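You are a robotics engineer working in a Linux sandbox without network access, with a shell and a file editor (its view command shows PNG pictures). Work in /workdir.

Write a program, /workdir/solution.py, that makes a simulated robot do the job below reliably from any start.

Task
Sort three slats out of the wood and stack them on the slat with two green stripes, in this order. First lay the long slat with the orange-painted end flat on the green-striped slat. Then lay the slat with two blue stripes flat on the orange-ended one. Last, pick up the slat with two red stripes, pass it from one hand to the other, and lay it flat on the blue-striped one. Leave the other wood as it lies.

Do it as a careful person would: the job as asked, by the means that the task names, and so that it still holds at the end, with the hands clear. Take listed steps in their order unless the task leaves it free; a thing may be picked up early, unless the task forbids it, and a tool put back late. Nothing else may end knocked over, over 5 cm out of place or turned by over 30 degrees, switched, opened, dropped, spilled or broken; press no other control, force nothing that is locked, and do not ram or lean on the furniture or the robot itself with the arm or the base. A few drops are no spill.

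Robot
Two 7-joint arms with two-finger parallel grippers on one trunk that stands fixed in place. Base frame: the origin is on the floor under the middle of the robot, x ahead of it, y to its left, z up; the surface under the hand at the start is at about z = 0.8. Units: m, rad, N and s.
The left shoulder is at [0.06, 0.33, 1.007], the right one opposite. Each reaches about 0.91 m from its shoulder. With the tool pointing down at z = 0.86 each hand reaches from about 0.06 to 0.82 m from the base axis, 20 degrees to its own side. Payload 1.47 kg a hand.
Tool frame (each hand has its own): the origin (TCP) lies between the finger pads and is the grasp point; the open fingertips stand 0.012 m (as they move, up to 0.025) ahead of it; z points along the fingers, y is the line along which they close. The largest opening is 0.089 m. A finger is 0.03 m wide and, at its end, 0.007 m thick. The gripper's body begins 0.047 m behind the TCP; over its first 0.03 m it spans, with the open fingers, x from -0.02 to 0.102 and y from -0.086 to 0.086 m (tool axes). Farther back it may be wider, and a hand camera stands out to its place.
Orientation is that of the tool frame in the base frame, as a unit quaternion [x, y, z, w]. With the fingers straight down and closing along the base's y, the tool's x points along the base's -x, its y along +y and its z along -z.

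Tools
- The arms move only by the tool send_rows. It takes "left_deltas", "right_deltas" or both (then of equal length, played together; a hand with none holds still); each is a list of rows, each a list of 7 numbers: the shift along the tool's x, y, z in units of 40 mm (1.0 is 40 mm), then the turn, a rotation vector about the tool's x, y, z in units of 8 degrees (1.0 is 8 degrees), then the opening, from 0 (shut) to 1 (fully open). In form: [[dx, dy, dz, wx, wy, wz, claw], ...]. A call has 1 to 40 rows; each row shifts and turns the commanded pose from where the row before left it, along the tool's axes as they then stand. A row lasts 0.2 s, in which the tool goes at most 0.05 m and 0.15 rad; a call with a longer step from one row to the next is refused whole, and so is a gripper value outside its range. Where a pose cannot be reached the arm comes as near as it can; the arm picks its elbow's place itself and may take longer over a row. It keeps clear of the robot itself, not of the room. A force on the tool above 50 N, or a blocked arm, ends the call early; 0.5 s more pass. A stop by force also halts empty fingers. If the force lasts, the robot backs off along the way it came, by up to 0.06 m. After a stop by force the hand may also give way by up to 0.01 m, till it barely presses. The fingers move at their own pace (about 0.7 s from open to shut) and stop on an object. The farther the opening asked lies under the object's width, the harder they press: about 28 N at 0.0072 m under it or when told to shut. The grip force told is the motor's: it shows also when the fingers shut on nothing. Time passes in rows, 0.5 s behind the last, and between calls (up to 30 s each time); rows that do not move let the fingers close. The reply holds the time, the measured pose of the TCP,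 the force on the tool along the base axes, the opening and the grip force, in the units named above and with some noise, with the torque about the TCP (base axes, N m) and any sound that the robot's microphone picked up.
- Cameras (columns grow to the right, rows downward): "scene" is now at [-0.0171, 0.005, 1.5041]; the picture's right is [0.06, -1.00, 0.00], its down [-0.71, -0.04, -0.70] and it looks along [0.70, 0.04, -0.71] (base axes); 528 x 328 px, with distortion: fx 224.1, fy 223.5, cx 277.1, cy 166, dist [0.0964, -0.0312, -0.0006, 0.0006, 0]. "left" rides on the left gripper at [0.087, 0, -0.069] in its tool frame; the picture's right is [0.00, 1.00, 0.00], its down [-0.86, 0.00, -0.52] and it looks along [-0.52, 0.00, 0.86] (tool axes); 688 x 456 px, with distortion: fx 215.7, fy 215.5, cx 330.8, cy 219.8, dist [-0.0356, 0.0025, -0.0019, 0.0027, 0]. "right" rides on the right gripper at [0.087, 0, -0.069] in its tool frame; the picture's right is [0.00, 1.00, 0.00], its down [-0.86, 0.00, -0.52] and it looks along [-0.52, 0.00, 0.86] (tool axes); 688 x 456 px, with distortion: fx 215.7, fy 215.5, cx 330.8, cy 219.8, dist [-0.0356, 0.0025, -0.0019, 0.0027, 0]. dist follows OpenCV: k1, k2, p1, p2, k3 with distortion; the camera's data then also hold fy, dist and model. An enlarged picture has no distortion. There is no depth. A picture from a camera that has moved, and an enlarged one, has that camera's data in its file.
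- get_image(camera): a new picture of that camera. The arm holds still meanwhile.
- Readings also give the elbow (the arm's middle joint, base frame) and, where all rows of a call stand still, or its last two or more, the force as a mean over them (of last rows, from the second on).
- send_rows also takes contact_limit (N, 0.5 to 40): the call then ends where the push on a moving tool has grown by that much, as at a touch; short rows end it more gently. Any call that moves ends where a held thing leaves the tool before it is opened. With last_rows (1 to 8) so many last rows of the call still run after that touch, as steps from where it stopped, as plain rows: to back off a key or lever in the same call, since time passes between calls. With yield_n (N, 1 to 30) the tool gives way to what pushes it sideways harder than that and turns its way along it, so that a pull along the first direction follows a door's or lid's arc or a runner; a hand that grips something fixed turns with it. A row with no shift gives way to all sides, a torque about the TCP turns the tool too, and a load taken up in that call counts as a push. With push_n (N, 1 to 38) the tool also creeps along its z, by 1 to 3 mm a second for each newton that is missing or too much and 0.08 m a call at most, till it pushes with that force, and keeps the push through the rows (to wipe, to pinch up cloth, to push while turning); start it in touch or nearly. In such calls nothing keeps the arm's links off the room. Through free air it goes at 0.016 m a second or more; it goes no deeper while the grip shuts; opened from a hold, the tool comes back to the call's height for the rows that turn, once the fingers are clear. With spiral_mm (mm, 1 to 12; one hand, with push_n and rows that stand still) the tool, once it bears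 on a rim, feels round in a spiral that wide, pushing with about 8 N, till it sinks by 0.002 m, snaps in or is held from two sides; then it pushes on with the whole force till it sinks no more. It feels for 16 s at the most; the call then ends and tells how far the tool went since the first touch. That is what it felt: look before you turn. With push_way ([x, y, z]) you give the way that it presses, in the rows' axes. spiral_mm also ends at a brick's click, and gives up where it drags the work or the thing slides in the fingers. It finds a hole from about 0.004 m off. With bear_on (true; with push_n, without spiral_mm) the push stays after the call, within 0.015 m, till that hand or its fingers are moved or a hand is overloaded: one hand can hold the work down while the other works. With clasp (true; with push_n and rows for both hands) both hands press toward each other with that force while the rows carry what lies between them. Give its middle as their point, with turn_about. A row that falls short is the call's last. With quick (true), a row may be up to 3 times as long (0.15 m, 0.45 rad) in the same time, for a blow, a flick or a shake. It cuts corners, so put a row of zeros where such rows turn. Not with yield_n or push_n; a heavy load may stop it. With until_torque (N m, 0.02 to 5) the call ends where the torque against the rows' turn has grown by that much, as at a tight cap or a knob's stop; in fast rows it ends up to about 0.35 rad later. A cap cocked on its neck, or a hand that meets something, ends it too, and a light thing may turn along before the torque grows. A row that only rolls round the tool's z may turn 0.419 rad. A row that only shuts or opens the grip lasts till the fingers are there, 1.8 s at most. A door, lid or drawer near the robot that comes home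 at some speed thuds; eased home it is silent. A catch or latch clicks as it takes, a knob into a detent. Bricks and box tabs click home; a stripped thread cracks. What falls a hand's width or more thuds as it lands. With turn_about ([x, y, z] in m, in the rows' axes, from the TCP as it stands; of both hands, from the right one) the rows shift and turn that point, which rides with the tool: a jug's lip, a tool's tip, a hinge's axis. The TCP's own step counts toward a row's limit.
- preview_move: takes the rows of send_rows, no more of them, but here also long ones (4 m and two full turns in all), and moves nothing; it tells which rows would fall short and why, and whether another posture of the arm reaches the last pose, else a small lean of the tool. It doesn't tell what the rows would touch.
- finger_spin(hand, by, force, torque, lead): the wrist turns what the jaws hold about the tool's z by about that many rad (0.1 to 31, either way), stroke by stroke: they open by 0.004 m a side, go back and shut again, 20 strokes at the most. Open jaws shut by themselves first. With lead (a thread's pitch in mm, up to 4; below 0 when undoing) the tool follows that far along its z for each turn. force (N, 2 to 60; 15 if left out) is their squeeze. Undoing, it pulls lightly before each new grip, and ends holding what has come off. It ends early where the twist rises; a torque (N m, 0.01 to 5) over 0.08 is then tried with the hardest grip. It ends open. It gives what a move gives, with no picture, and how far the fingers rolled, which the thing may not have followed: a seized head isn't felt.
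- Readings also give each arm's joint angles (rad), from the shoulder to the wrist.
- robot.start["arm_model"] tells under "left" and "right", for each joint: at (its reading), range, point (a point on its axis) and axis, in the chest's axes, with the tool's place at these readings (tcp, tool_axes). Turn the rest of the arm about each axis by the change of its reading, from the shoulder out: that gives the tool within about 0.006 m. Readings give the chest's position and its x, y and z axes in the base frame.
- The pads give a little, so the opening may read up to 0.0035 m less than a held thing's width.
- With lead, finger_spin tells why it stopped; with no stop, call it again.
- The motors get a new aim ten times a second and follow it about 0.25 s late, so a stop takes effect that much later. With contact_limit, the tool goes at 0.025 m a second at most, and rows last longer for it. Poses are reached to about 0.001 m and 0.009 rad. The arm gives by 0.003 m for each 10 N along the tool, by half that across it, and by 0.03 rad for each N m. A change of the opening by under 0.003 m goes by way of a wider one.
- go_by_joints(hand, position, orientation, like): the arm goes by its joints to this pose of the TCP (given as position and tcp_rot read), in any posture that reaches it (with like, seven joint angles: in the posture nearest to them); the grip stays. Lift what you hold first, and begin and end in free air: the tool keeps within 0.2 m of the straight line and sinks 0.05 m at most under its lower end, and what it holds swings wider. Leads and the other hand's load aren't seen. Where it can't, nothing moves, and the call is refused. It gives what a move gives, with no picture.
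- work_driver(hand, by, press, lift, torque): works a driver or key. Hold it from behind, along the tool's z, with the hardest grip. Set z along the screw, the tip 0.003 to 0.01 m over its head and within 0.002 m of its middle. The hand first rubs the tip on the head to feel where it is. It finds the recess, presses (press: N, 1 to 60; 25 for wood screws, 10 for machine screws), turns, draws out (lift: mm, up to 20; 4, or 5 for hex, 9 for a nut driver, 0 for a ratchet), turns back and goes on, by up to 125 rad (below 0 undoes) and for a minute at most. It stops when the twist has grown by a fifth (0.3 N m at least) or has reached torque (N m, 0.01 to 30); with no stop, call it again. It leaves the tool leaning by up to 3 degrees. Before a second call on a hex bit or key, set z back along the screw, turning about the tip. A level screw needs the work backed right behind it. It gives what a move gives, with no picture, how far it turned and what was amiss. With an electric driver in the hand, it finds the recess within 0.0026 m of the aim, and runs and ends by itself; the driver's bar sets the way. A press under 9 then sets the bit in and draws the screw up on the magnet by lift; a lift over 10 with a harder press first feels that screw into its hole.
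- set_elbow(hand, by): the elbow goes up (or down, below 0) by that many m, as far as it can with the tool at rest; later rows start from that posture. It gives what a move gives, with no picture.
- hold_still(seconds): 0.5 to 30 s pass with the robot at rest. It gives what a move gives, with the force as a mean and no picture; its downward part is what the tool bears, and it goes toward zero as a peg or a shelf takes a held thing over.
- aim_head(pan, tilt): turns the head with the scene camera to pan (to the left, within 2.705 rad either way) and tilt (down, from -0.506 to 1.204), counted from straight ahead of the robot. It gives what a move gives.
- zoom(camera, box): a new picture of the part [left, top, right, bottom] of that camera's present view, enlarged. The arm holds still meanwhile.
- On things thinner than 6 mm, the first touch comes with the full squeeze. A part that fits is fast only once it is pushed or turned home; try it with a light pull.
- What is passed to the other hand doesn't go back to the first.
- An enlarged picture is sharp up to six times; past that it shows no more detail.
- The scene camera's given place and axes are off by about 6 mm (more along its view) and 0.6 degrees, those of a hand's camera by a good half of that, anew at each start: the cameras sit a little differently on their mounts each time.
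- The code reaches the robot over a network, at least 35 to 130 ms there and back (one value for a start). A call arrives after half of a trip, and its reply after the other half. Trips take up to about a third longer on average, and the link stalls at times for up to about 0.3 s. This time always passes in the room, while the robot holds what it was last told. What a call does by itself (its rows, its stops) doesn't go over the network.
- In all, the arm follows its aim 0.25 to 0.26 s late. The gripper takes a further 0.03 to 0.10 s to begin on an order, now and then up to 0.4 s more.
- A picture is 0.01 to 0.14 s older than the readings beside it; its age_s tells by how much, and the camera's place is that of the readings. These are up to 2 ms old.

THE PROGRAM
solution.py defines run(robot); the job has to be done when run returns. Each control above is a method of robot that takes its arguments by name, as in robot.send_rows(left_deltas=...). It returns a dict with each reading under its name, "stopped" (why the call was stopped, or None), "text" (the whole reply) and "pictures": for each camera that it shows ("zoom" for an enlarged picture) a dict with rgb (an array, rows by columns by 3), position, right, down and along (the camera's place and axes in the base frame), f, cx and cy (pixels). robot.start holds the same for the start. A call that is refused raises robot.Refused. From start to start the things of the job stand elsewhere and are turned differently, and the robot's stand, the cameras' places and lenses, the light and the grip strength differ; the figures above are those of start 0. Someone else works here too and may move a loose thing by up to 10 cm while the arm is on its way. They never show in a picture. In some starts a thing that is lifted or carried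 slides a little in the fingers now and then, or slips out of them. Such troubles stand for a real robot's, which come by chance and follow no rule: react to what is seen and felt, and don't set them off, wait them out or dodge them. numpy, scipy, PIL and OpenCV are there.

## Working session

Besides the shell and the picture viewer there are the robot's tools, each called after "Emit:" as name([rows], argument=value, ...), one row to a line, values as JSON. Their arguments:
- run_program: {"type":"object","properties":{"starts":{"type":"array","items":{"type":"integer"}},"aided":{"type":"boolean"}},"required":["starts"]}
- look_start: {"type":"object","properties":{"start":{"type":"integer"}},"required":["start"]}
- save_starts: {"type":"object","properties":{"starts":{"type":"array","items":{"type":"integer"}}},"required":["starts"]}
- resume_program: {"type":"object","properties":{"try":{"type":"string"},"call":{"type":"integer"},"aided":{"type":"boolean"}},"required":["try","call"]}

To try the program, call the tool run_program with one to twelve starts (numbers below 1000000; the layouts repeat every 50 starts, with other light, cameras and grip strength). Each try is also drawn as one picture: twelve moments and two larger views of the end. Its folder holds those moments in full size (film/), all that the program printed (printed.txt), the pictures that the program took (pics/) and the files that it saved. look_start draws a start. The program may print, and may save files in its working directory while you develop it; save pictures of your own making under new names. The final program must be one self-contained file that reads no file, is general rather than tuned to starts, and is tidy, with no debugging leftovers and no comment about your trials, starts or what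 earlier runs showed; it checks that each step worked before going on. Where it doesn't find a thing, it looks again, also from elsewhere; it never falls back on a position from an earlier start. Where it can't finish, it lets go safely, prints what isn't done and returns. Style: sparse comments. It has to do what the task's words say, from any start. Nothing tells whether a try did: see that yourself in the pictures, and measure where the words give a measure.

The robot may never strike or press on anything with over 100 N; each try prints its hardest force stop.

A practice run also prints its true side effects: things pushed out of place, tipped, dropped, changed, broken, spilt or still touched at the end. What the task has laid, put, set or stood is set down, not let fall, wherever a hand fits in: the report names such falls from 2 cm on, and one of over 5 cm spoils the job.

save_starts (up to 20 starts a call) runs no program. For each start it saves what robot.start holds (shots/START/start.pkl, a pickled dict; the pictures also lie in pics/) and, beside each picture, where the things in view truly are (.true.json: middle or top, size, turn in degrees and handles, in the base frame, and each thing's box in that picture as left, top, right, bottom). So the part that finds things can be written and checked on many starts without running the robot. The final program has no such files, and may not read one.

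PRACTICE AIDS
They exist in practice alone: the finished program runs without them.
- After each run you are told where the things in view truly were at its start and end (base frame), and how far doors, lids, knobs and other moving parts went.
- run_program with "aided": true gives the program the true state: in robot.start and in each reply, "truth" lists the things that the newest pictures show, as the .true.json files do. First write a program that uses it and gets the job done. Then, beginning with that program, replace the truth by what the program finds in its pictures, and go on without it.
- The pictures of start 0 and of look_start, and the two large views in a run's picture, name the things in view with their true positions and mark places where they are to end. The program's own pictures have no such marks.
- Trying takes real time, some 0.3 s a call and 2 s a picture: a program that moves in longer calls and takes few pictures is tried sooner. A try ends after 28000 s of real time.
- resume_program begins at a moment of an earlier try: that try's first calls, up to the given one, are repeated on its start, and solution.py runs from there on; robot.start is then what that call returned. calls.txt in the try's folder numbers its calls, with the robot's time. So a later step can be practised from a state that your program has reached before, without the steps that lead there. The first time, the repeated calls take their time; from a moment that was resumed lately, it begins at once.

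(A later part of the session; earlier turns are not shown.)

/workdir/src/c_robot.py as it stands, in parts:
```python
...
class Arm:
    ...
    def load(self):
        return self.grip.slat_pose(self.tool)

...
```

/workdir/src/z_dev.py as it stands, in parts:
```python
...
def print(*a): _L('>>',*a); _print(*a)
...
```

```bash
cd /workdir && cat runs/006_start0/printed.txt | head -50; head -c 22000 runs/006_start0/log.txt
```

```text
The orange-ended slat lies on the green-striped slat.
Trying again: the orange-ended slat has left its place.
Trying again: the orange-ended slat slipped out of the right hand.
The orange-ended slat lies on the green-striped slat.
Trying again: the orange-ended slat has left its place.
Trying again: the orange-ended slat is not where it was seen.
Trying again: the orange-ended slat is not where it was seen.
Trying again: the orange-ended slat is not where it was seen.
Trying again: the orange-ended slat is not where it was seen.
Trying again: the orange-ended slat is not where it was seen.
Trying again: the orange-ended slat is not where it was seen.
Trying again: the orange-ended slat is not where it was seen.
Trying again: the orange-ended slat is not where it was seen.
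Trying again: the orange-ended slat is not where it was seen.
Trying again: the orange-ended slat is not where it was seen.
Trying again: the orange-ended slat is not where it was seen.
Trying again: the orange-ended slat is not where it was seen.
Trying again: the orange-ended slat is not where it was seen.
Trying again: the orange-ended slat is not where it was seen.
Trying again: the orange-ended slat is not where it was seen.
Trying again: the orange-ended slat is not where it was seen.
Trying again: the orange-ended slat is not where it was seen.
Trying again: the orange-ended slat is not where it was seen.
Giving up: too many setbacks.
Not done: the orange-ended slat is not on the green-striped slat.
Not done: the blue-striped slat is not on the orange-ended slat.
Not done: the red-striped slat is not on the blue-striped slat.
  #1 right 8.0 37 [0.2983, -0.5989, 1.0761] F [-0.8, 0.9, 0.7] op 0.089 q [-0.5, -0.4, -0.3, 2.1, -0.1, 1.4, 0.9]  
      T orange [0.707, 0.443, 0.853] 25.0 2 [0.845, 0.862]
      T green- [0.404, -0.101, 0.807] 79.0 0 [0.8, 0.815]
      T blue-s [0.714, -0.332, 0.807] -67.0 0 [0.8, 0.815]
      T red-st [0.772, -0.291, 0.807] -67.0 0 [0.8, 0.815]
  #2 left 11.2 13 [0.2999, 0.5996, 1.0785] F [-0.5, 0.7, 0.2] op 0.0891 q [-0.1, -0.5, -0.5, 2.1, -0.2, 1.5, 1.0]  
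  #3 aim_head  
  #4 get_image scene 
  #5 zoom scene 
_best green- n82 [ 0.398  -0.1073  0.8085] yaw -100.7 pitch 0.2 roll -0.3 sides 1.00 ends 1 mark 1.00 sc 2.00
_best green- n582 [0.5745 0.297  0.8228] yaw -89.3 pitch -0.7 roll -0.7 sides 0.88 ends 1 mark 0.12 sc 1.39
_best orange n142 [0.7458 0.4171 0.8151] yaw -161.6 pitch -0.1 roll 0.0 sides 0.00 ends 1 mark 0.61 sc 1.00
_best blue-s n219 [ 0.7104 -0.3427  0.8046] yaw -67.1 pitch 0.3 roll -0.9 sides 1.00 ends 2 mark 1.00 sc 2.13
_best red-st n253 [ 0.7619 -0.301   0.8088] yaw -67.6 pitch -0.0 roll -0.3 sides 0.92 ends 2 mark 0.96 sc 1.91
  #6 zoom scene 
_best orange n628 [0.7153 0.4397 0.8362] yaw -155.9 pitch 0.1 roll -0.1 sides 1.00 ends 2 mark 0.99 sc 2.17
  #7 right 25.2 14 [0.3814, -0.1061, 0.9924] F [0.6, 0.3, 0.9] op 0.089 q [0.2, -0.3, 0.4, 2.2, 0.1, 1.2, 0.7]  
  #8 get_image right 
_best green- n99 [ 0.4047 -0.1023  0.8125] yaw -100.3 pitch -0.1 roll -0.8 sides 1.00 ends 2 mark 1.00 sc 2.20
  #9 zoom scene 
_best green- n3 [ 0.3953 -0.1068  0.8125] yaw -100.6 pitch -0.0 roll -0.0 sides 1.00 ends 1 mark 1.00 sc 1.99
align_scene [0.0094 0.0045 0.    ]
  #10 right 29.9 14 [0.2999, -0.6009, 1.0773] F [0.9, -0.5, 0.1] op 0.089 q [-0.4, -0.4, -0.3, 2.1, -0.1, 1.4, 0.9]  
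  #11 left 33.0 12 [0.6916, 0.4338, 1.0814] F [0.6, 0.3, 0.2] op 0.0891 q [0.0, 0.6, -0.3, 0.9, 0.2, 1.5, 1.8]  
  #12 get_image left 
_best orange n117 [0.7135 0.4394 0.8605] yaw -155.3 pitch 0.5 roll 1.5 sides 0.89 ends 2 mark 0.00 sc 1.62
choose_grip flip 0 outset 0.0000 lean 0.000 depth 0.0135
  #13 left 38.2 13 [0.7127, 0.4376, 0.9445] F [0.0, -0.3, 0.6] op 0.0891 q [-0.1, 0.7, -0.0, 1.1, 0.0, 1.3, 0.3]  
  #14 get_image left 
_best orange n25 [0.7106 0.4399 0.8585] yaw -155.3 pitch 0.3 roll -0.0 sides 0.95 ends 0 mark 0.00 sc 0.92
confirm True
  #15 left 40.4 5 [0.7142, 0.4421, 0.9086] F [1.0, 0.1, 0.3] op 0.0 q [-0.1, 0.7, -0.0, 1.1, 0.0, 1.3, 0.2]  
  #16 left 41.4 2 [0.7131, 0.4413, 0.8929] F [0.0, 0.7, -0.2] op 0.0 q [-0.1, 0.8, -0.0, 1.2, 0.0, 1.2, 0.2]  
  #17 left 43.3 11 [0.7127, 0.4411, 0.8852] F [-0.5, 0.1, 0.6] op 0.0 q [-0.1, 0.8, -0.0, 1.2, 0.0, 1.2, 0.2] stopped in row 7 (left hand): touch; the commanded pose now lies on th 
  #18 left 44.2 2 [0.7128, 0.4406, 0.8949] F [0.2, -0.4, 0.1] op 0.0 q [-0.1, 0.7, -0.0, 1.2, 0.0, 1.2, 0.2]  
  #19 left 45.6 1 [0.7131, 0.4406, 0.8949] F [-0.9, 0.5, 0.1] op 0.0888 q [-0.1, 0.7, -0.0, 1.2, 0.0, 1.2, 0.2]  
  #20 get_image left 
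_best orange n25 [0.7131 0.4404 0.8591] yaw -155.3 pitch 0.4 roll 0.0 sides 1.00 ends 0 mark 0.00 sc 0.98
confirm True
  #21 left 47.3 1 [0.7128, 0.4407, 0.8872] F [0.0, 0.4, 0.1] op 0.0888 q [-0.1, 0.8, -0.0, 1.2, 0.0, 1.2, 0.2]  
  #22 left 48.9 5 [0.7135, 0.4405, 0.8696] F [0.4, 0.0, -0.3] op 0.0888 q [-0.1, 0.8, -0.0, 1.2, 0.0, 1.2, 0.3]  
  #23 left 50.5 1 [0.7133, 0.441, 0.8696] F [0.0, 0.2, 0.4] op 0.0559 q [-0.1, 0.8, -0.0, 1.2, 0.0, 1.2, 0.3]  
      T orange [0.709, 0.439, 0.853] 25.0 2 [0.844, 0.862]
  #24 get_image left 
_best orange n7 [0.7178 0.4379 0.8593] yaw -154.7 pitch 0.4 roll -0.3 sides 1.00 ends 0 mark 0.00 sc 0.84
align_camera [ 5.28699970e-06 -4.74742578e-03 -1.64409340e-03]
grasp ('held', 'flip 0 outset 0.0005 lean 0.003 depth 0.0131')
  #25 left 53.0 5 [0.7116, 0.4408, 0.9188] F [-0.3, 0.6, -3.1] op 0.0559 q [-0.1, 0.7, -0.1, 1.1, 0.0, 1.3, 0.3]  
      T orange [0.708, 0.439, 0.902] 25.0 2 [0.893, 0.911]
  #26 get_image left 
_best orange n117 [0.7082 0.4384 0.9116] yaw -155.5 pitch -3.1 roll -0.4 sides 1.00 ends 0 mark 0.00 sc 0.79
gauge (np.True_, 'flip 0 outset 0.0005 lean -0.052 depth 0.0148')
  #27 left 59.9 23 [0.511, -0.12, 0.9278] F [-0.1, -0.4, -2.5] op 0.0551 q [0.7, 0.6, 0.1, 1.3, -0.0, 1.2, 2.2]  
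      T orange [0.51, -0.125, 0.908] 79.0 3 [0.886, 0.931]
  #28 get_image left 
_best orange n117 [ 0.5089 -0.1287  0.9163] yaw -100.3 pitch 3.3 roll 0.1 sides 1.00 ends 0 mark 0.00 sc 0.86
gauge (np.True_, 'flip 0 outset 0.0005 lean 0.006 depth 0.0098')
  #29 zoom scene 
_best orange n3 [ 0.5071 -0.1211  0.9159] yaw -100.5 pitch 3.3 roll 0.1 sides 1.00 ends 1 mark 0.00 sc 1.25
gauge_outset flip 0 outset 0.0005 lean 0.006 depth 0.0098
_best green- n3 [ 0.4049 -0.1015  0.8125] yaw -100.6 pitch -0.0 roll -0.0 sides 1.00 ends 2 mark 1.00 sc 2.02
recheck True
  #30 left 63.6 7 [0.4074, -0.1019, 0.875] F [0.1, -0.8, -1.7] op 0.0551 q [0.8, 0.4, 0.1, 1.8, -0.0, 0.9, 2.3]  
      T orange [0.407, -0.106, 0.855] 80.0 0 [0.848, 0.863]
  #31 get_image left 
_best orange n117 [ 0.406  -0.1053  0.8636] yaw -100.3 pitch 0.3 roll 0.1 sides 1.00 ends 0 mark 0.00 sc 0.88
gauge (np.True_, 'flip 0 outset 0.0005 lean 0.008 depth 0.0104')
  #32 left 66.2 3 [0.4035, -0.1026, 0.85] F [0.5, -0.3, -2.7] op 0.0551 q [0.8, 0.4, 0.1, 1.8, -0.1, 0.9, 2.3]  
      T orange [0.403, -0.106, 0.83] 80.0 1 [0.82, 0.841]
  #33 left 68.2 14 [0.4048, -0.1017, 0.8426] F [-0.1, -0.5, -2.1] op 0.0551 q [0.8, 0.4, 0.1, 1.9, -0.1, 0.9, 2.3] stopped in row 8 (left hand): touch; the commanded pose now lies on th 
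      T orange [0.404, -0.106, 0.823] 80.0 0 [0.815, 0.83]
  #34 left 69.4 1 [0.4047, -0.1016, 0.8426] F [0.5, 0.3, 0.5] op 0.0886 q [0.8, 0.4, 0.1, 1.9, -0.1, 0.9, 2.3]  
  #35 left 71.0 5 [0.4037, -0.1028, 0.9118] F [-0.4, -0.2, 0.3] op 0.0886 q [0.8, 0.3, 0.1, 1.8, -0.0, 1.0, 2.3]  
set_down [ 0.4047 -0.1021  0.8312] yaw -100.0 pitch 0.2 roll -0.1
  #36 left 74.5 15 [0.4015, -0.1027, 1.0802] F [0.2, -0.3, 0.2] op 0.0886 q [0.7, 0.3, 0.3, 1.4, -0.1, 1.5, 0.8]  
  #37 get_image left 
_best orange n117 [ 0.3985 -0.1054  0.83  ] yaw -100.1 pitch -0.5 roll -0.5 sides 1.00 ends 2 mark 0.00 sc 1.74
  #38 zoom scene 
_best orange n5 [ 0.4013 -0.1126  0.8312] yaw -100.2 pitch 0.0 roll -0.0 sides 1.00 ends 1 mark 0.00 sc 1.40
align_scene [0.012  0.0108 0.    ]
>> The orange-ended slat lies on the green-striped slat.
  #39 left 80.7 19 [0.2995, 0.602, 1.0792] F [0.7, -0.2, 0.2] op 0.0886 q [-0.1, -0.5, -0.6, 2.1, -0.3, 1.5, 1.1]  
  #40 right 84.8 17 [0.6933, -0.3492, 0.9855] F [-0.4, -0.1, 0.1] op 0.089 q [-0.0, 0.6, 0.0, 1.2, -0.0, 1.4, -0.4]  
  #41 get_image right 
_best blue-s n77 [ 0.7155 -0.3335  0.8117] yaw -66.7 pitch -0.4 roll 0.8 sides 1.00 ends 2 mark 1.00 sc 2.12
choose_grip flip 3 outset 0.0000 lean 0.000 depth 0.0135
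plan_slide [-0.05   0.006  0.   ]
  #42 right 88.1 5 [0.7134, -0.3348, 0.8894] F [0.2, 1.1, -0.3] op 0.089 q [-0.1, 0.5, 0.1, 1.6, 0.1, 0.8, -0.5]  
  #43 get_image right 
_best blue-s n15 [ 0.7158 -0.3327  0.8125] yaw -66.5 pitch 0.1 roll 0.7 sides 1.00 ends 2 mark 1.00 sc 2.05
  #44 right 89.8 2 [0.7102, -0.3352, 0.8422] F [0.1, -0.3, 0.4] op 0.089 q [-0.1, 0.6, 0.1, 1.7, 0.1, 0.7, -0.5]  
  #45 right 92.0 15 [0.7112, -0.335, 0.8305] F [0.2, -1.1, 0.7] op 0.089 q [-0.1, 0.6, 0.1, 1.7, 0.1, 0.6, -0.5] stopped in row 8 (right hand): touch; the commanded pose now lies on t 
  #46 right 93.4 4 [0.712, -0.3349, 0.8303] F [-3.2, -0.5, 8.1] op 0.0893 q [-0.1, 0.6, 0.1, 1.7, 0.1, 0.6, -0.5]  
  #47 right 95.3 7 [0.6652, -0.3299, 0.8303] F [3.8, 0.4, 7.9] op 0.0893 q [-0.1, 0.5, 0.1, 1.9, 0.1, 0.5, -0.5]  
      T blue-s [0.67, -0.328, 0.807] -67.0 0 [0.8, 0.815]
  #48 right 96.5 3 [0.6628, -0.3297, 0.8725] F [-0.6, -0.4, 0.3] op 0.0887 q [-0.1, 0.4, 0.1, 1.9, 0.1, 0.6, -0.5]  
  #49 right 98.2 6 [0.6469, -0.3338, 0.993] F [0.9, -1.0, 0.1] op 0.0887 q [-0.0, 0.4, 0.0, 1.5, -0.0, 1.3, -0.4]  
  #50 get_image right 
_best blue-s n77 [ 0.6706 -0.3288  0.8116] yaw -66.3 pitch -0.0 roll 0.7 sides 1.00 ends 2 mark 1.00 sc 2.12
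choose_grip flip 3 outset 0.0000 lean 0.000 depth 0.0135
plan_slide [-0.008  0.006  0.   ]
  #51 right 101.5 5 [0.6681, -0.3311, 0.8875] F [-0.2, 0.2, -0.1] op 0.0887 q [-0.1, 0.4, 0.1, 1.8, 0.1, 0.7, -0.5]  
  #52 get_image right 
_best blue-s n15 [ 0.6711 -0.3285  0.8129] yaw -66.2 pitch 0.1 roll 0.5 sides 1.00 ends 2 mark 1.00 sc 2.05
  #53 right 103.2 2 [0.6688, -0.3309, 0.8436] F [-0.4, 0.3, 0.4] op 0.0887 q [-0.1, 0.5, 0.1, 1.9, 0.1, 0.6, -0.5]  
  #54 right 105.5 16 [0.6672, -0.3302, 0.8306] F [-0.4, 0.1, -0.6] op 0.0887 q [-0.1, 0.5, 0.1, 1.9, 0.1, 0.6, -0.5] stopped in row 9 (right hand): touch; the commanded pose now lies on t 
  #55 right 106.9 4 [0.6672, -0.33, 0.8304] F [-1.9, -0.5, 7.4] op 0.0893 q [-0.1, 0.5, 0.1, 1.9, 0.1, 0.6, -0.5]  
  #56 right 107.8 2 [0.662, -0.3254, 0.8302] F [2.6, 0.0, 6.1] op 0.0894 q [-0.1, 0.5, 0.1, 1.9, 0.1, 0.5, -0.5]  
      T blue-s [0.665, -0.324, 0.807] -66.0 0 [0.8, 0.815]
  #57 right 109.0 3 [0.661, -0.3234, 0.8737] F [0.5, -0.2, 0.5] op 0.0886 q [-0.1, 0.4, 0.1, 1.9, 0.1, 0.6, -0.5]  
  #58 right 110.8 6 [0.6424, -0.3324, 0.9923] F [0.1, -0.5, -0.2] op 0.0886 q [-0.0, 0.4, 0.1, 1.5, -0.0, 1.3, -0.4]  
  #59 get_image right 
_best blue-s n77 [ 0.6654 -0.3254  0.8119] yaw -66.2 pitch 0.0 roll 0.7 sides 1.00 ends 2 mark 1.00 sc 2.12
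choose_grip flip 3 outset 0.0000 lean 0.000 depth 0.0135
plan_slide [ 0. -0.  0.]
  #60 right 115.5 14 [0.6658, -0.3265, 0.897] F [0.0, -0.4, -0.3] op 0.0886 q [0.1, 0.5, -0.2, 1.5, 0.1, 1.1, 1.1]  
  #61 get_image right 
_best blue-s n15 [ 0.6625 -0.3211  0.8105] yaw -66.2 pitch 0.0 roll 0.0 sides 1.00 ends 1 mark 0.36 sc 1.81
confirm True
  #62 right 117.6 5 [0.6637, -0.3255, 0.8581] F [-0.2, 0.4, 0.2] op 0.0 q [0.1, 0.6, -0.2, 1.6, 0.1, 1.0, 1.1]  
  #63 right 118.6 2 [0.6657, -0.3253, 0.8472] F [0.4, 0.3, 0.6] op 0.0 q [0.1, 0.6, -0.2, 1.6, 0.1, 1.0, 1.1]  
  #64 right 120.3 12 [0.6642, -0.3252, 0.8394] F [-0.2, 0.6, 1.0] op 0.0 q [0.1, 0.6, -0.2, 1.6, 0.1, 1.0, 1.1] stopped in row 6 (right hand): touch; the commanded pose now lies on t 
  #65 right 121.3 2 [0.6644, -0.3252, 0.8498] F [0.5, 0.4, -0.5] op 0.0 q [0.1, 0.6, -0.1, 1.6, 0.1, 1.0, 1.1]  
  #66 right 122.6 1 [0.6645, -0.3252, 0.8499] F [-0.3, -0.5, -0.2] op 0.0887 q [0.1, 0.6, -0.1, 1.6, 0.1, 1.0, 1.1]  
  #67 get_image right 
_best blue-s n15 [ 0.6633 -0.3232  0.8115] yaw -66.2 pitch -0.1 roll -0.0 sides 1.00 ends 0 mark 0.03 sc 1.35
confirm True
  #68 right 123.8 1 [0.6648, -0.3262, 0.8413] F [0.5, 0.5, -0.8] op 0.0887 q [0.1, 0.6, -0.2, 1.6, 0.1, 1.0, 1.1]  
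  #69 right 125.4 5 [0.6644, -0.3252, 0.823] F [0.2, 0.6, 0.0] op 0.0887 q [0.1, 0.6, -0.2, 1.6, 0.1, 0.9, 1.1]  
  #70 right 127.0 1 [0.6646, -0.3258, 0.8232] F [0.5, -0.6, 0.2] op 0.0568 q [0.1, 0.6, -0.2, 1.6, 0.1, 0.9, 1.1]  
  #71 get_image right 
_best blue-s n7 [ 0.6613 -0.32    0.8116] yaw -66.2 pitch 0.0 roll 0.4 sides 1.00 ends 0 mark 0.00 sc 0.95
align_camera [ 1.62013471e-05 -7.64724992e-04 -3.56396314e-03]
grasp ('held', 'flip 3 outset 0.0002 lean 0.005 depth 0.0134')
  #72 right 129.2 5 [0.6659, -0.3255, 0.8728] F [0.4, -0.5, -1.3] op 0.0568 q [0.1, 0.5, -0.2, 1.6, 0.1, 1.0, 1.1]  
      T blue-s [0.665, -0.324, 0.857] -66.0 0 [0.85, 0.865]
  #73 get_image right 
_best blue-s n117 [ 0.6645 -0.3226  0.865 ] yaw -66.2 pitch 0.0 roll 0.3 sides 1.00 ends 0 mark 0.00 sc 0.91
gauge (np.True_, 'flip 3 outset 0.0002 lean 0.005 depth 0.0136')
  #74 right 133.3 12 [0.5118, -0.1259, 0.9297] F [0.3, -1.1, -1.8] op 0.0568 q [0.5, 0.1, -0.1, 2.0, 0.0, 1.0, 2.2]  
      T blue-s [0.512, -0.124, 0.911] -100.0 1 [0.902, 0.919]
  #75 get_image right 
_best blue-s n117 [ 0.512  -0.126   0.9188] yaw -99.5 pitch -0.4 roll -0.3 sides 1.00 ends 0 mark 0.00 sc 0.96
gauge (np.True_, 'flip 3 outset 0.0002 lean 0.006 depth 0.0105')
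  #76 zoom scene 
_best blue-s n3 [ 0.5115 -0.1164  0.9188] yaw -99.4 pitch -0.4 roll -0.2 sides 1.00 ends 2 mark 1.00 sc 1.63
gauge_outset flip 3 outset 0.0094 lean 0.006 depth 0.0105
_best orange n5 [ 0.4038 -0.1063  0.8312] yaw -100.2 pitch 0.0 roll -0.0 sides 1.00 ends 1 mark 0.00 sc 1.39
_best orange n83 [ 0.4038 -0.1063  0.8312] yaw -100.2 pitch 0.0 roll -0.0 sides 1.00 ends 1 mark 0.00 sc 1.39
recheck False
  #77 right 138.7 8 [0.6121, -0.2356, 0.9803] F [-0.2, 0.0, -2.1] op 0.0568 q [0.3, 0.3, -0.2, 1.6, 0.0, 1.2, 1.9]  
      T blue-s [0.612, -0.234, 0.961] -100.0 0 [0.953, 0.97]
  #78 get_image right 
_best blue-s n117 [ 0.6122 -0.2333  0.9698] yaw -99.4 pitch 0.0 roll -0.0 sides 1.00 ends 0 mark 0.00 sc 0.94
gauge (np.True_, 'flip 3 outset 0.0094 lean 0.007 depth 0.0110')
  #79 zoom scene 
_best blue-s n3 [ 0.6085 -0.2302  0.9698] yaw -99.1 pitch 0.0 roll -0.0 sides 1.00 ends 1 mark 1.00 sc 1.44
gauge_outset flip 3 outset 0.0094 lean 0.007 depth 0.0110
_best orange n5 [ 0.4041 -0.1062  0.8312] yaw -100.2 pitch 0.0 roll -0.0 sides 1.00 ends 1 mark 0.00 sc 1.39
_best orange n83 [ 0.4041 -0.1062  0.8312] yaw -100.2 pitch 0.0 roll -0.0 sides 1.00 ends 1 mark 0.00 sc 1.39
recheck False
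>> Trying again: the orange-ended slat has left its place.
  #80 right 144.5 11 [0.6667, -0.3337, 0.8657] F [-0.4, 0.5, -1.7] op 0.0568 q [0.1, 0.6, -0.1, 1.6, 0.1, 1.0, 1.1]  
      T blue-s [0.666, -0.333, 0.844] -67.0 0 [0.836, 0.853]
  #81 right 145.4 2 [0.667, -0.3336, 0.8511] F [0.2, 0.4, -1.7] op 0.0568 q [0.1, 0.6, -0.1, 1.6, 0.1, 1.0, 1.1]  
      T blue-s [0.666, -0.333, 0.83] -66.0 1 [0.82, 0.839]
  #82 right 148.3 27 [0.668, -0.334, 0.8347] F [-0.3, -0.3, -1.2] op 0.0568 q [0.1, 0.6, -0.1, 1.6, 0.1, 0.9, 1.1] stopped in row 11 (right hand): touch; the commanded pose now lies on  
      T blue-s [0.667, -0.333, 0.807] -66.0 0 [0.8, 0.815]
  #83 right 149.4 1 [0.6669, -0.3343, 0.8346] F [0.2, 0.1, 0.2] op 0.0887 q [0.1, 0.6, -0.1, 1.6, 0.1, 0.9, 1.1]  
  #84 right 151.0 5 [0.6671, -0.3333, 0.9037] F [-0.4, -0.3, 0.6] op 0.0887 q [0.1, 0.5, -0.1, 1.5, 0.1, 1.1, 1.1]  
set_down [ 0.6642 -0.3256  0.8242] yaw -65.6 pitch -0.1 roll 0.0
  #85 right 154.7 15 [0.3007, -0.6, 1.0794] F [0.8, -0.2, -0.4] op 0.0887 q [-0.3, -0.5, -0.5, 2.1, -0.2, 1.4, 1.0]  
  #86 zoom scene 
_best orange n485 [ 0.4114 -0.1029  0.8206] yaw -100.5 pitch 0.6 roll 0.1 sides 1.00 ends 2 mark 0.00 sc 1.73
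_best blue-s n195 [ 0.6747 -0.3324  0.8058] yaw -65.8 pitch 0.2 roll -0.7 sides 1.00 ends 2 mark 0.99 sc 2.10
  #87 right 166.4 14 [0.4112, -0.1042, 1.0685] F [-0.4, -1.1, 0.5] op 0.0887 q [0.4, -0.2, 0.2, 2.0, 0.0, 1.4, 0.7]  
  #88 get_image right 
_best orange n117 [ 0.4044 -0.1067  0.8309] yaw -99.9 pitch -0.1 roll -0.5 sides 1.00 ends 2 mark 0.00 sc 1.74
choose_grip flip 3 outset 0.0000 lean 0.000 depth 0.0135
  #89 right 172.2 14 [0.4052, -0.1049, 0.9137] F [-0.2, -0.2, 0.9] op 0.0887 q [0.2, -0.1, 0.4, 2.3, 0.1, 0.9, 2.3]  
  #90 get_image right 
_best orange n25 [ 0.4034 -0.109   0.8331] yaw -100.0 pitch 0.2 roll 0.0 sides 1.00 ends 0 mark 0.00 sc 1.17
confirm True
  #91 right 174.3 4 [0.4037, -0.1072, 0.8826] F [-0.5, -0.4, -0.3] op 0.0 q [0.2, -0.1, 0.4, 2.4, 0.0, 0.8, 2.3]  
  #92 right 175.2 2 [0.4026, -0.1063, 0.8689] F [0.7, -0.5, -0.2] op 0.0 q [0.2, -0.1, 0.4, 2.4, 0.0, 0.8, 2.3]  
  #93 right 177.7 12 [0.4044, -0.1063, 0.8542] F [-0.4, 0.4, -0.4] op 0.0 q [0.2, -0.0, 0.4, 2.4, 0.0, 0.7, 2.3] stopped in row 10 (right hand): touch; the commanded pose now lies on  
  #94 right 178.7 2 [0.4032, -0.1068, 0.864] F [0.3, 0.2, 0.6] op 0.0 q [0.2, -0.0, 0.4, 2.4, 0.0, 0.8, 2.3]  
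  #95 right 180.1 1 [0.4029, -0.1069, 0.864] F [0.1, 0.1, 0.2] op 0.0889 q [0.2, -0.1, 0.4, 2.4, 0.0, 0.8, 2.3]  
  #96 get_image right 
_best orange n25 [ 0.4034 -0.1094  0.8317] yaw -99.9 pitch -0.1 roll 0.0 sides 1.00 ends 0 mark 0.00 sc 1.05
confirm True
  #97 right 181.4 1 [0.4047, -0.1064, 0.8557] F [-0.9, 0.0, 0.3] op 0.0889 q [0.2, -0.0, 0.4, 2.4, 0.0, 0.7, 2.3]  
  #98 right 183.0 5 [0.4036, -0.1066, 0.8384] F [-0.9, 0.5, -0.6] op 0.0889 q [0.2, 0.0, 0.4, 2.4, -0.0, 0.7, 2.3]  
  #99 right 185.0 1 [0.4035, -0.107, 0.8383] F [-0.6, 0.9, 1.0] op 0.0552 q [0.2, 0.0, 0.4, 2.4, -0.0, 0.7, 2.3]  
align_camera [ 1.62013471e-05 -7.64724992e-04 -3.56396314e-03]
grasp ('held', 'flip 3 outset 0.0005 lean 0.003 depth 0.0134')
  #100 right 186.6 5 [0.4036, -0.1057, 0.889] F [0.3, 0.1, -2.3] op 0.0552 q [0.2, -0.1, 0.4, 2.4, 0.0, 0.8, 2.3]  
      T orange [0.404, -0.104, 0.868] 80.0 0 [0.861, 0.876]
  #101 get_image right 
_best orange n117 [ 0.4037 -0.1053  0.8777] yaw -100.0 pitch -0.1 roll 0.2 sides 1.00 ends 0 mark 0.00 sc 0.89
gauge (np.True_, 'flip 3 outset 0.0005 lean 0.002 depth 0.0105')
  #102 right 189.7 7 [0.5133, -0.1233, 0.9305] F [0.1, -0.2, -2.2] op 0.0552 q [0.2, 0.1, 0.3, 2.0, -0.0, 1.0, 2.2]  
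      T orange [0.513, -0.122, 0.904] 80.0 0 [0.896, 0.912]
  #103 get_image right 
_best orange n117 [ 0.5149 -0.1136  0.9135] yaw -99.9 pitch 0.1 roll -0.1 sides 1.00 ends 0 mark 0.00 sc 0.91
gauge (np.True_, 'flip 3 outset 0.0005 lean 0.000 depth 0.0048')
  #104 zoom scene 
_best orange n3 [ 0.5103 -0.1227  0.9135] yaw -99.9 pitch 0.1 roll -0.1 sides 0.92 ends 1 mark 0.00 sc 1.22
gauge_outset flip 3 outset 0.0005 lean 0.000 depth 0.0048
_best green- n3 [ 0.4076 -0.0952  0.8125] yaw -100.6 pitch -0.0 roll -0.0 sides 1.00 ends 2 mark 1.00 sc 2.04
recheck True
  #105 right 193.1 7 [0.4063, -0.0956, 0.9272] F [0.0, -1.0, -4.7] op 0.0 q [0.2, -0.1, 0.4, 2.3, 0.1, 1.0, 2.3] stopped in row 7 (right hand): the held thing left the tool; the comma 
      T orange [0.41, -0.097, 0.822] 78.0 0 [0.815, 0.83]
      T green- [0.402, -0.101, 0.807] 80.0 0 [0.8, 0.815]
  #106 hold_still  
>> Trying again: the orange-ended slat slipped out of the right hand.
  #107 right 198.2 16 [0.301, -0.6012, 1.0759] F [-0.3, 0.3, 0.5] op 0.0888 q [-0.1, -0.5, -0.6, 2.1, -0.3, 1.5, 1.1]  
  #108 zoom scene 
_best orange n485 [ 0.4172 -0.0945  0.8205] yaw -102.5 pitch 0.4 roll 0.2 sides 1.00 ends 2 mark 0.00 sc 1.73
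  #109 right 208.4 15 [0.4114, -0.0926, 1.0689] F [0.7, -0.4, 0.2] op 0.0888 q [0.5, -0.2, 0.1, 1.9, 0.0, 1.4, 0.8]  
  #110 get_image right 
_best orange n117 [ 0.4098 -0.1025  0.8316] yaw -102.4 pitch -1.1 roll -1.0 sides 0.84 ends 2 mark 0.00 sc 1.61
choose_grip flip 0 outset 0.0000 lean 0.000 depth 0.0135
  #111 right 213.3 14 [0.4113, -0.103, 0.9149] F [0.3, 0.5, -0.7] op 0.0888 q [0.6, -0.1, -0.0, 2.3, -0.0, 0.9, -0.8]  
  #112 get_image right 
_best orange n25 [ 0.4087 -0.1048  0.8312] yaw -102.1 pitch 0.6 roll -0.0 sides 0.88 ends 0 mark 0.00 sc 1.06
confirm True
  #113 right 215.7 5 [0.41, -0.1027, 0.88] F [0.4, -0.1, -0.8] op 0.0002 q [0.6, -0.1, -0.0, 2.4, 0.0, 0.8, -0.8]  
  #114 right 216.6 2 [0.4094, -0.1017, 0.8671] F [-0.1, 0.7, -0.4] op 0.0002 q [0.6, -0.0, -0.0, 2.4, 0.0, 0.8, -0.8]  
  #115 right 219.0 12 [0.4087, -0.1027, 0.8542] F [-0.2, 0.0, 0.1] op 0.0002 q [0.6, -0.0, -0.0, 2.4, 0.0, 0.7, -0.8] stopped in row 9 (right hand): touch; the commanded pose now lies on t 
  #116 right 219.9 2 [0.4087, -0.1015, 0.8647] F [-0.2, -1.1, 0.0] op 0.0002 q [0.6, -0.0, -0.0, 2.4, 0.0, 0.8, -0.8]  
  #117 right 221.3 1 [0.4086, -0.1015, 0.864] F [0.5, -0.1, 0.6] op 0.089 q [0.6, -0.0, -0.0, 2.4, 0.0, 0.8, -0.8]  
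  #118 get_image right 
_best orange n25 [ 0.4078 -0.0992  0.8386] yaw -101.0 pitch -3.3 roll 0.0 sides 1.00 ends 0 mark 0.00 sc 0.99
confirm True
  #119 right 222.4 1 [0.4078, -0.1026, 0.8561] F [-1.3, -0.6, 0.0] op 0.089 q [0.6, -0.0, -0.0, 2.4, 0.0, 0.8, -0.8]  
  #120 right 224.0 5 [0.4071, -0.102, 0.8379] F [-1.0, -0.2, -0.2] op 0.089 q [0.6, 0.0, 0.0, 2.4, 0.0, 0.7, -0.8]  
  #121 right 225.7 1 [0.4072, -0.1021, 0.838] F [-1.0, 0.5, 0.3] op 0.0552 q [0.6, 0.0, 0.0, 2.4, -0.0, 0.7, -0.8]  
align_camera [ 1.62013471e-05 -7.64724992e-04 -3.56396314e-03]
grasp ('held', 'flip 0 outset -0.0001 lean 0.002 depth 0.0137')
  #122 right 227.2 5 [0.4072, -0.1032, 0.89] F [-0.5, -0.5, -2.0] op 0.0552 q [0.6, -0.1, 0.0, 2.4, -0.0, 0.8, -0.8]  
      T orange [0.408, -0.098, 0.874] 79.0 0 [0.867, 0.882]
  #123 get_image right 
_best orange n117 [ 0.408  -0.1032  0.8836] yaw -101.1 pitch 0.3 roll 0.2 sides 1.00 ends 0 mark 0.00 sc 0.88
gauge (np.True_, 'flip 0 outset -0.0001 lean 0.007 depth 0.0154')
  #124 right 230.4 7 [0.5166, -0.1155, 0.9266] F [-0.1, -0.2, -2.6] op 0.0552 q [0.5, 0.2, -0.1, 2.0, 0.0, 1.0, -1.0]  
      T orange [0.518, -0.11, 0.911] 79.0 0 [0.902, 0.92]
  #125 get_image right 
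_best orange n117 [ 0.5177 -0.1121  0.9201] yaw -100.5 pitch 0.1 roll 0.1 sides 1.00 ends 0 mark 0.00 sc 0.88
gauge (np.True_, 'flip 0 outset -0.0001 lean 0.006 depth 0.0153')
  #126 zoom scene 
_best orange n3 [ 0.515  -0.1107  0.9201] yaw -100.9 pitch 0.1 roll 0.1 sides 0.70 ends 1 mark 0.00 sc 1.16
gauge_outset flip 0 outset -0.0001 lean 0.006 depth 0.0153
_best green- n3 [ 0.406  -0.0949  0.8125] yaw -100.1 pitch 0.0 roll -0.0 sides 1.00 ends 2 mark 1.00 sc 2.03
recheck True
  #127 right 233.9 7 [0.4074, -0.0945, 0.8672] F [-0.5, 0.2, -3.4] op 0.0552 q [0.6, -0.0, 0.0, 2.4, 0.0, 0.8, -0.8]  
      T orange [0.408, -0.089, 0.852] 79.0 1 [0.843, 0.861]
  #128 get_image right 
_best orange n117 [ 0.4073 -0.0975  0.861 ] yaw -100.6 pitch 0.1 roll -0.2 sides 1.00 ends 0 mark 0.00 sc 0.88
gauge (np.True_, 'flip 0 outset -0.0001 lean 0.009 depth 0.0156')
  #129 right 235.8 2 [0.4075, -0.0959, 0.8459] F [0.9, 1.1, -2.2] op 0.0552 q [0.6, 0.0, 0.0, 2.4, 0.0, 0.7, -0.8]  
      T orange [0.409, -0.09, 0.83] 79.0 0 [0.821, 0.839]
  #130 right 237.6 14 [0.4081, -0.096, 0.8383] F [-0.7, -0.2, -2.0] op 0.0552 q [0.6, 0.0, 0.0, 2.4, 0.0, 0.7, -0.8] stopped in row 6 (right hand): touch; the commanded pose now lies on t 
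      T orange [0.409, -0.091, 0.823] 79.0 0 [0.815, 0.831]
  #131 right 238.8 1 [0.4082, -0.096, 0.8383] F [0.8, 0.6, 0.6] op 0.0887 q [0.6, 0.0, 0.0, 2.4, 0.0, 0.7, -0.8]  
  #132 right 240.3 5 [0.4076, -0.0957, 0.9101] F [-0.2, -0.4, 0.0] op 0.0887 q [0.6, -0.1, 0.0, 2.3, 0.0, 0.9, -0.8]  
set_down [ 0.4082 -0.0957  0.8321] yaw -100.6 pitch -0.0 roll 0.0
  #133 right 243.9 15 [0.4109, -0.0956, 1.08] F [-0.4, -0.2, 0.9] op 0.0887 q [0.7, -0.2, -0.1, 1.9, -0.0, 1.4, -2.4]  
  #134 get_image right 
_best orange n117 [ 0.4093 -
```

View /workdir/runs/006_start0/film.png

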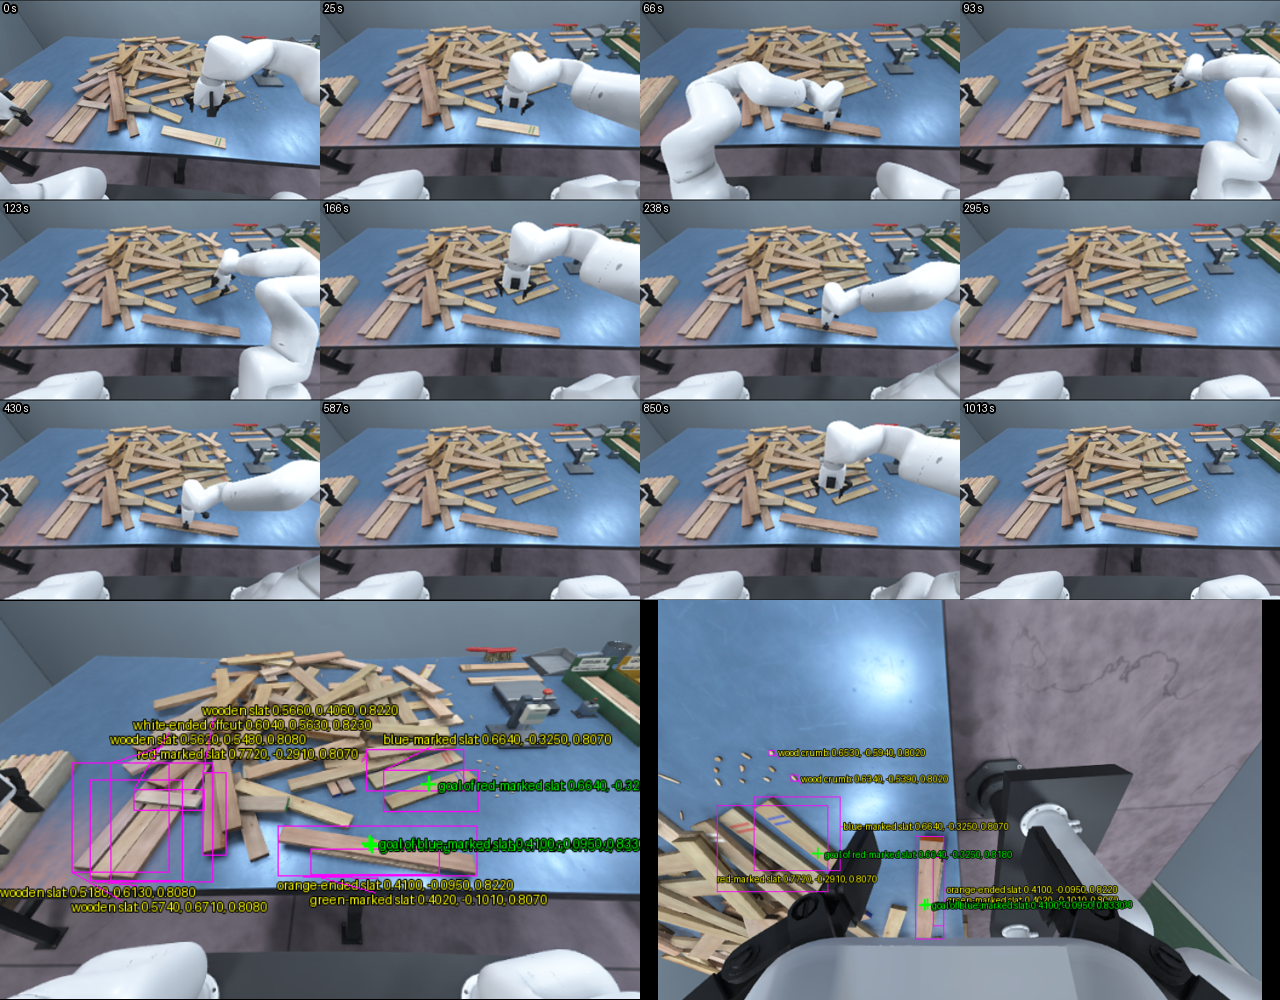

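```bash
cd /workdir && ls runs runs/006_start0 | head -60; tail -c +22000 runs/006_start0/log.txt | head -c 5000; cat data.py | head -60
```

```text
runs:
003_start0
004_start2
005_start0
005_start1
005_start11
005_start17
005_start19
005_start21
005_start4
005_start6
006_start0

runs/006_start0:
calls.txt
film
film.png
log.txt
pics
printed.txt
solution.py
-0.0896  0.8311] yaw -100.6 pitch 0.3 roll 0.4 sides 1.00 ends 2 mark 0.00 sc 1.75
  #135 zoom scene 
_best orange n5 [ 0.4085 -0.0918  0.8321] yaw -100.8 pitch 0.0 roll -0.0 sides 1.00 ends 1 mark 0.00 sc 1.40
align_scene [0.0129 0.0129 0.    ]
>> The orange-ended slat lies on the green-striped slat.
  #136 right 250.3 20 [0.655, -0.3413, 0.9872] F [0.6, -0.6, 0.9] op 0.0887 q [0.3, 0.4, -0.4, 1.4, 0.2, 1.3, -0.6]  
  #137 get_image right 
_best blue-s n77 [ 0.6681 -0.3331  0.8154] yaw -65.3 pitch 0.1 roll 0.4 sides 1.00 ends 2 mark 1.00 sc 2.12
choose_grip flip 3 outset 0.0000 lean 0.000 depth 0.0135
plan_slide [ 0. -0.  0.]
  #138 right 255.1 14 [0.6686, -0.3332, 0.9006] F [0.2, -0.5, 0.4] op 0.0887 q [0.5, 0.6, -0.6, 1.5, 0.4, 1.1, 0.9]  
  #139 get_image right 
_best blue-s n15 [ 0.6677 -0.3333  0.8149] yaw -65.3 pitch -0.5 roll 0.0 sides 1.00 ends 1 mark 0.42 sc 1.79
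confirm True
  #140 right 257.2 5 [0.6684, -0.333, 0.8624] F [-0.8, 0.2, -0.6] op 0.0 q [0.5, 0.7, -0.6, 1.6, 0.4, 1.1, 0.9]  
  #141 right 258.1 2 [0.6676, -0.3329, 0.8509] F [-0.2, -0.3, -0.3] op 0.0 q [0.5, 0.7, -0.6, 1.6, 0.4, 1.0, 0.9]  
  #142 right 260.4 12 [0.6681, -0.3326, 0.8393] F [0.1, 0.7, 0.7] op 0.0 q [0.5, 0.7, -0.6, 1.6, 0.4, 1.0, 0.9] stopped in row 9 (right hand): touch; the commanded pose now lies on t 
  #143 right 261.4 2 [0.6678, -0.333, 0.8494] F [-0.3, 0.5, -0.9] op 0.0 q [0.5, 0.7, -0.6, 1.6, 0.4, 1.0, 0.9]  
  #144 right 262.8 1 [0.668, -0.3333, 0.8495] F [0.1, -0.3, 0.7] op 0.0885 q [0.5, 0.7, -0.6, 1.6, 0.4, 1.0, 0.9]  
  #145 get_image right 
_best blue-s n15 [ 0.6662 -0.3308  0.8151] yaw -65.3 pitch -0.2 roll -0.0 sides 1.00 ends 0 mark 0.01 sc 1.34
confirm True
  #146 right 264.1 1 [0.6671, -0.3333, 0.8407] F [0.1, -0.1, 0.3] op 0.0885 q [0.4, 0.7, -0.6, 1.6, 0.4, 1.0, 0.9]  
  #147 right 265.6 5 [0.6667, -0.3337, 0.8234] F [-0.7, 0.4, 0.7] op 0.0885 q [0.5, 0.7, -0.6, 1.6, 0.4, 1.0, 0.9]  
  #148 right 267.7 1 [0.6668, -0.3334, 0.8236] F [0.4, 0.6, 3.0] op 0.0568 q [0.5, 0.7, -0.6, 1.6, 0.4, 1.0, 0.9]  
align_camera [ 1.62013471e-05 -7.64724992e-04 -3.56396314e-03]
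grasp ('held', 'flip 3 outset -0.0001 lean 0.006 depth 0.0129')
  #149 right 269.3 5 [0.6673, -0.3348, 0.873] F [-0.1, -0.1, -1.5] op 0.0568 q [0.5, 0.6, -0.6, 1.6, 0.4, 1.1, 0.9]  
      T blue-s [0.667, -0.335, 0.857] -66.0 0 [0.849, 0.864]
  #150 get_image right 
_best blue-s n117 [ 0.6663 -0.3321  0.8644] yaw -65.2 pitch 0.0 roll 0.1 sides 1.00 ends 0 mark 0.00 sc 0.90
gauge (np.True_, 'flip 3 outset -0.0001 lean 0.006 depth 0.0129')
  #151 right 273.6 13 [0.5179, -0.1097, 0.9297] F [-0.2, -0.1, -0.9] op 0.0568 q [1.1, 0.2, -0.7, 1.9, 0.1, 1.0, 2.1]  
      T blue-s [0.518, -0.109, 0.911] -101.0 0 [0.903, 0.918]
  #152 get_image right 
_best blue-s n117 [ 0.5179 -0.1099  0.9182] yaw -100.3 pitch 0.0 roll -0.3 sides 1.00 ends 0 mark 0.00 sc 0.96
gauge (np.True_, 'flip 3 outset -0.0001 lean 0.006 depth 0.0099')
  #153 zoom scene 
_best blue-s n3 [ 0.5172 -0.1063  0.9182] yaw -100.2 pitch 0.0 roll -0.3 sides 1.00 ends 1 mark 1.00 sc 1.58
gauge_outset flip 3 outset -0.0001 lean 0.006 depth 0.0099
_best orange n5 [ 0.4095 -0.0896  0.8321] yaw -100.8 pitch 0.0 roll -0.0 sides 1.00 ends 1 mark 0.00 sc 1.39
_best orange n83 [ 0.4095 -0.0896  0.8321] yaw -100.8 pitch 0.0 roll -0.0 sides 1.00 ends 1 mark 0.00 sc 1.39
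recheck False
  #154 right 278.5 8 [0.6167, -0.2085, 0.9801] F [0.8, -0.2, -1.7] op 0.0568 q [0.8, 0.4, -0.7, 1.6, 0.3, 1.3, 1.8]  
      T blue-s [0.617, -0.209, 0.955] -101.0 0 [0.947, 0.963]
  #155 get_image right 
_best blue-s n117 [ 0.6166 -0.2105  0.9629] yaw -100.3 pitch -0.2 roll 0.1 sides 0.91 ends 0 mark 0.00 sc 0.93
gauge (np.True_, 'flip 3 outset -0.0001 lean 0.010 depth 0.0042')
  #156 zoom scene 
_best blue-s n3 [ 0.613  -0.2047  0.9629] yaw -99.8 pitch -0.2 roll 0.1 sides 1.00 ends 1 mark 0.00 sc 1.08
gauge_outset flip 3 outset -0.0001 lean 0.010 depth 0.0042
_best orange n5 [ 0.4093 -0.0895  0.8321] yaw -100.8 pitch 0.0 roll -0.0 sides 1.00 ends 1 mark 0.00 sc 1.38
_best orange n83 [ 0.4093 -0.0895  0.8321] yaw -100.8 pitch 0.0 roll -0.0 sides 1.00 ends 1 mark 0.00 sc 1.38
recheck False
>> Trying again: the orange-ended slat has left its place.
  #157 right 284.1 11 [0.6651, -0.3263, 0.8733] F [0.4, -0.4, -0.9] op 0.0568 q [0.5, 0.6, -0.6, 1.6, 0.4, 1.1, 0.9]  
      T blue-s [0.665, -0.326, 0.848] -66.0 0 [0.84, 0.856]
  #158 right 285.1 2 [0.6633, -0.3252, 0.8569] F [0.4, -0.2, -2.3] op 0.0568 q [0.5, 0.6, -0.6, 1.6, 0.4, 1.0, 0.9]  
      T blue-s [0.663, -0.325, 0.831] -66.0 0 [0.823, 0.84]
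  #159 right 288.9 27 [0.664, -0.3247, 0.8329] F [0.2, -0.4, -0.8] op 0.0568 q [0.4, 0.7, -0.6, 1.6, 0.4, 1.0, 0.9] stopped in row 16 (right hand): touch; the commanded pose now lies on  
      T blue-s [0.664, -0.325, 0.807] -66.0 0 [0.8, 0.815]
  #160 right 290.0 1 [0.664, -0.3247, 0.8329] F [-0.8, -0.9, -0.1] op 0.0888 q [0.4, 0.7, -0.6, 1.6, 0.4, 1.0, 0.9]  
  #161 right 291.6 5 [0.6637, -0.3237, 0.903] F [-0.4, 0.8, 0.3] op 0.0import pickle,glob,numpy as np,cv2
from scipy.spatial.transform import Rotation as Rot
def truth(d,k):
    for t in d['truth'] or []:
        if t['name'] in(k+'-marked slat',k+'-ended slat'): return t
def load(pat): 
    for f in sorted(glob.glob(pat)): yield f,pickle.load(open(f,'rb'))
```

```bash
cd /workdir && ls runs/006_start0/pics | head -50; head -40 runs/006_start0/calls.txt; cat mont.py; python3 - <<'E'
import json
d=json.load(open('shots/0/pics/'+[f for f in __import__('os').listdir('shots/0/pics') if 'scene.true' in f][0]))
print(type(d))
for t in (d if isinstance(d,list) else d['things']): print(t)
E
```

```text
000_left.json
000_left.png
000_right.json
000_right.png
000_scene.json
000_scene.png
005_scene.json
005_scene.png
006_zoom.json
006_zoom.png
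007_zoom.json
007_zoom.png
011_right.json
011_right.png
012_zoom.json
012_zoom.png
016_left.json
016_left.png
019_left.json
019_left.png
026_left.json
026_left.png
031_left.json
031_left.png
033_left.json
033_left.png
036_left.json
036_left.png
037_zoom.json
037_zoom.png
039_left.json
039_left.png
047_left.json
047_left.png
048_zoom.json
048_zoom.png
052_right.json
052_right.png
055_right.json
055_right.png
063_right.json
063_right.png
066_right.json
066_right.png
074_right.json
074_right.png
077_right.json
077_right.png
084_right.json
084_right.png
1 8.0 s send_rows
2 11.2 s send_rows
3 12.3 s aim_head
4 12.3 s get_image
5 12.4 s zoom
6 19.0 s zoom
7 25.2 s send_rows
8 25.2 s get_image
9 26.4 s zoom
10 29.9 s send_rows
11 33.0 s send_rows
12 33.1 s get_image
13 38.2 s send_rows
14 38.2 s get_image
15 40.4 s send_rows
16 41.4 s send_rows
17 43.3 s send_rows
18 44.2 s send_rows
19 45.6 s send_rows
20 45.6 s get_image
21 47.3 s send_rows
22 48.9 s send_rows
23 50.5 s send_rows
24 50.6 s get_image
25 53.0 s send_rows
26 53.1 s get_image
27 59.9 s send_rows
28 60.0 s get_image
29 61.4 s zoom
30 63.6 s send_rows
31 63.7 s get_image
32 66.2 s send_rows
33 68.2 s send_rows
34 69.4 s send_rows
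35 71.0 s send_rows
36 74.5 s send_rows
37 74.6 s get_image
38 76.1 s zoom
39 80.7 s send_rows
40 84.8 s send_rows
import cv2,sys,numpy as np
out,cols,*fs=sys.argv[1:]; cols=int(cols)
ims=[cv2.imread(f) for f in fs]
H=max(i.shape[0] for i in ims);W=max(i.shape[1] for i in ims)
ims=[cv2.resize(i,None,fx=min(H/i.shape[0],W/i.shape[1]),fy=min(H/i.shape[0],W/i.shape[1]),interpolation=cv2.INTER_CUBIC)[:H,:W] for i in ims]
ims=[np.pad(i,((0,H-i.shape[0]),(0,W-i.shape[1]),(0,0))) for i in ims]
for i,f in zip(ims,fs): cv2.putText(i,f[-30:],(5,15),0,0.45,(0,255,255),1)
while len(ims)%cols: ims.append(ims[0]*0)
cv2.imwrite(out,np.vstack([np.hstack(ims[i:i+cols]) for i in range(0,len(ims),cols)]))
<class 'dict'>
{'name': 'orange-ended slat', 'centre': [0.707, 0.443, 0.853], 'size': [0.553, 0.055, 0.015], 'yaw': 25.0, 'tilt': 2, 'foot_top_z': [0.845, 0.862], 'box': [178, 116, 205, 202]}
{'name': 'green-marked slat', 'centre': [0.404, -0.101, 0.807], 'size': [0.36, 0.06, 0.015], 'yaw': 79.0, 'tilt': 0, 'foot_top_z': [0.8, 0.815], 'box': [265, 206, 373, 246]}
{'name': 'blue-marked slat', 'centre': [0.714, -0.332, 0.807], 'size': [0.35, 0.057, 0.015], 'yaw': -67.0, 'tilt': 0, 'foot_top_z': [0.8, 0.815], 'box': [328, 150, 405, 180]}
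{'name': 'red-marked slat', 'centre': [0.772, -0.291, 0.807], 'size': [0.378, 0.073, 0.015], 'yaw': -67.0, 'tilt': 0, 'foot_top_z': [0.8, 0.815], 'box': [313, 140, 395, 172]}
{'name': 'wooden slat', 'centre': [0.518, 0.613, 0.808], 'size': [0.375, 0.053, 0.017], 'yaw': -7.0, 'tilt': 0, 'foot_top_z': [0.8, 0.817], 'box': [86, 157, 164, 236]}
{'name': 'wooden slat', 'centre': [0.574, 0.671, 0.808], 'size': [0.434, 0.051, 0.017], 'yaw': -6.0, 'tilt': 0, 'foot_top_z': [0.8, 0.817], 'box': [74, 143, 156, 227]}
{'name': 'wooden slat', 'centre': [0.562, 0.548, 0.808], 'size': [0.464, 0.06, 0.017], 'yaw': -7.0, 'tilt': 0, 'foot_top_z': [0.8, 0.817], 'box': [103, 144, 182, 237]}
{'name': 'white-ended offcut', 'centre': [0.604, 0.563, 0.823], 'size': [0.206, 0.052, 0.012], 'yaw': -98.0, 'tilt': 0, 'foot_top_z': [0.817, 0.829], 'box': [126, 163, 181, 181]}
{'name': 'wooden offcut', 'centre': [0.523, 0.388, 0.807], 'size': [0.125, 0.041, 0.015], 'yaw': 16.0, 'tilt': 0, 'foot_top_z': [0.8, 0.815]}
{'name': 'wooden slat', 'centre': [0.566, 0.406, 0.822], 'size': [0.344, 0.06, 0.015], 'yaw': 17.0, 'tilt': 0, 'foot_top_z': [0.815, 0.83], 'box': [176, 155, 196, 219]}
{'name': 'wooden offcut', 'centre': [0.694, -0.02, 0.807], 'size': [0.1, 0.047, 0.015], 'yaw': 23.0, 'tilt': 0, 'foot_top_z': [0.8, 0.815], 'box': [287, 160, 304, 175]}
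{'name': 'blue-ended offcut', 'centre': [0.678, 0.025, 0.807], 'size': [0.096, 0.033, 0.015], 'yaw': 22.0, 'tilt': 0, 'foot_top_z': [0.8, 0.815], 'box': [279, 163, 291, 176]}
{'name': 'wooden slat', 'centre': [0.592, 0.16, 0.816], 'size': [0.428, 0.055, 0.015], 'yaw': -112.0, 'tilt': 3, 'foot_top_z': [0.8, 0.832], 'box': [206, 157, 301, 203]}
```

```bash
cd /workdir && head -c 7000 runs/005_start0/printed.txt; echo ......; python3 mont.py m.png 2 runs/006_start0/pics/006_zoom.png runs/006_start0/pics/007_zoom.png runs/006_start0/pics/031_left.png runs/006_start0/pics/033_left.png
```

```text
......
```

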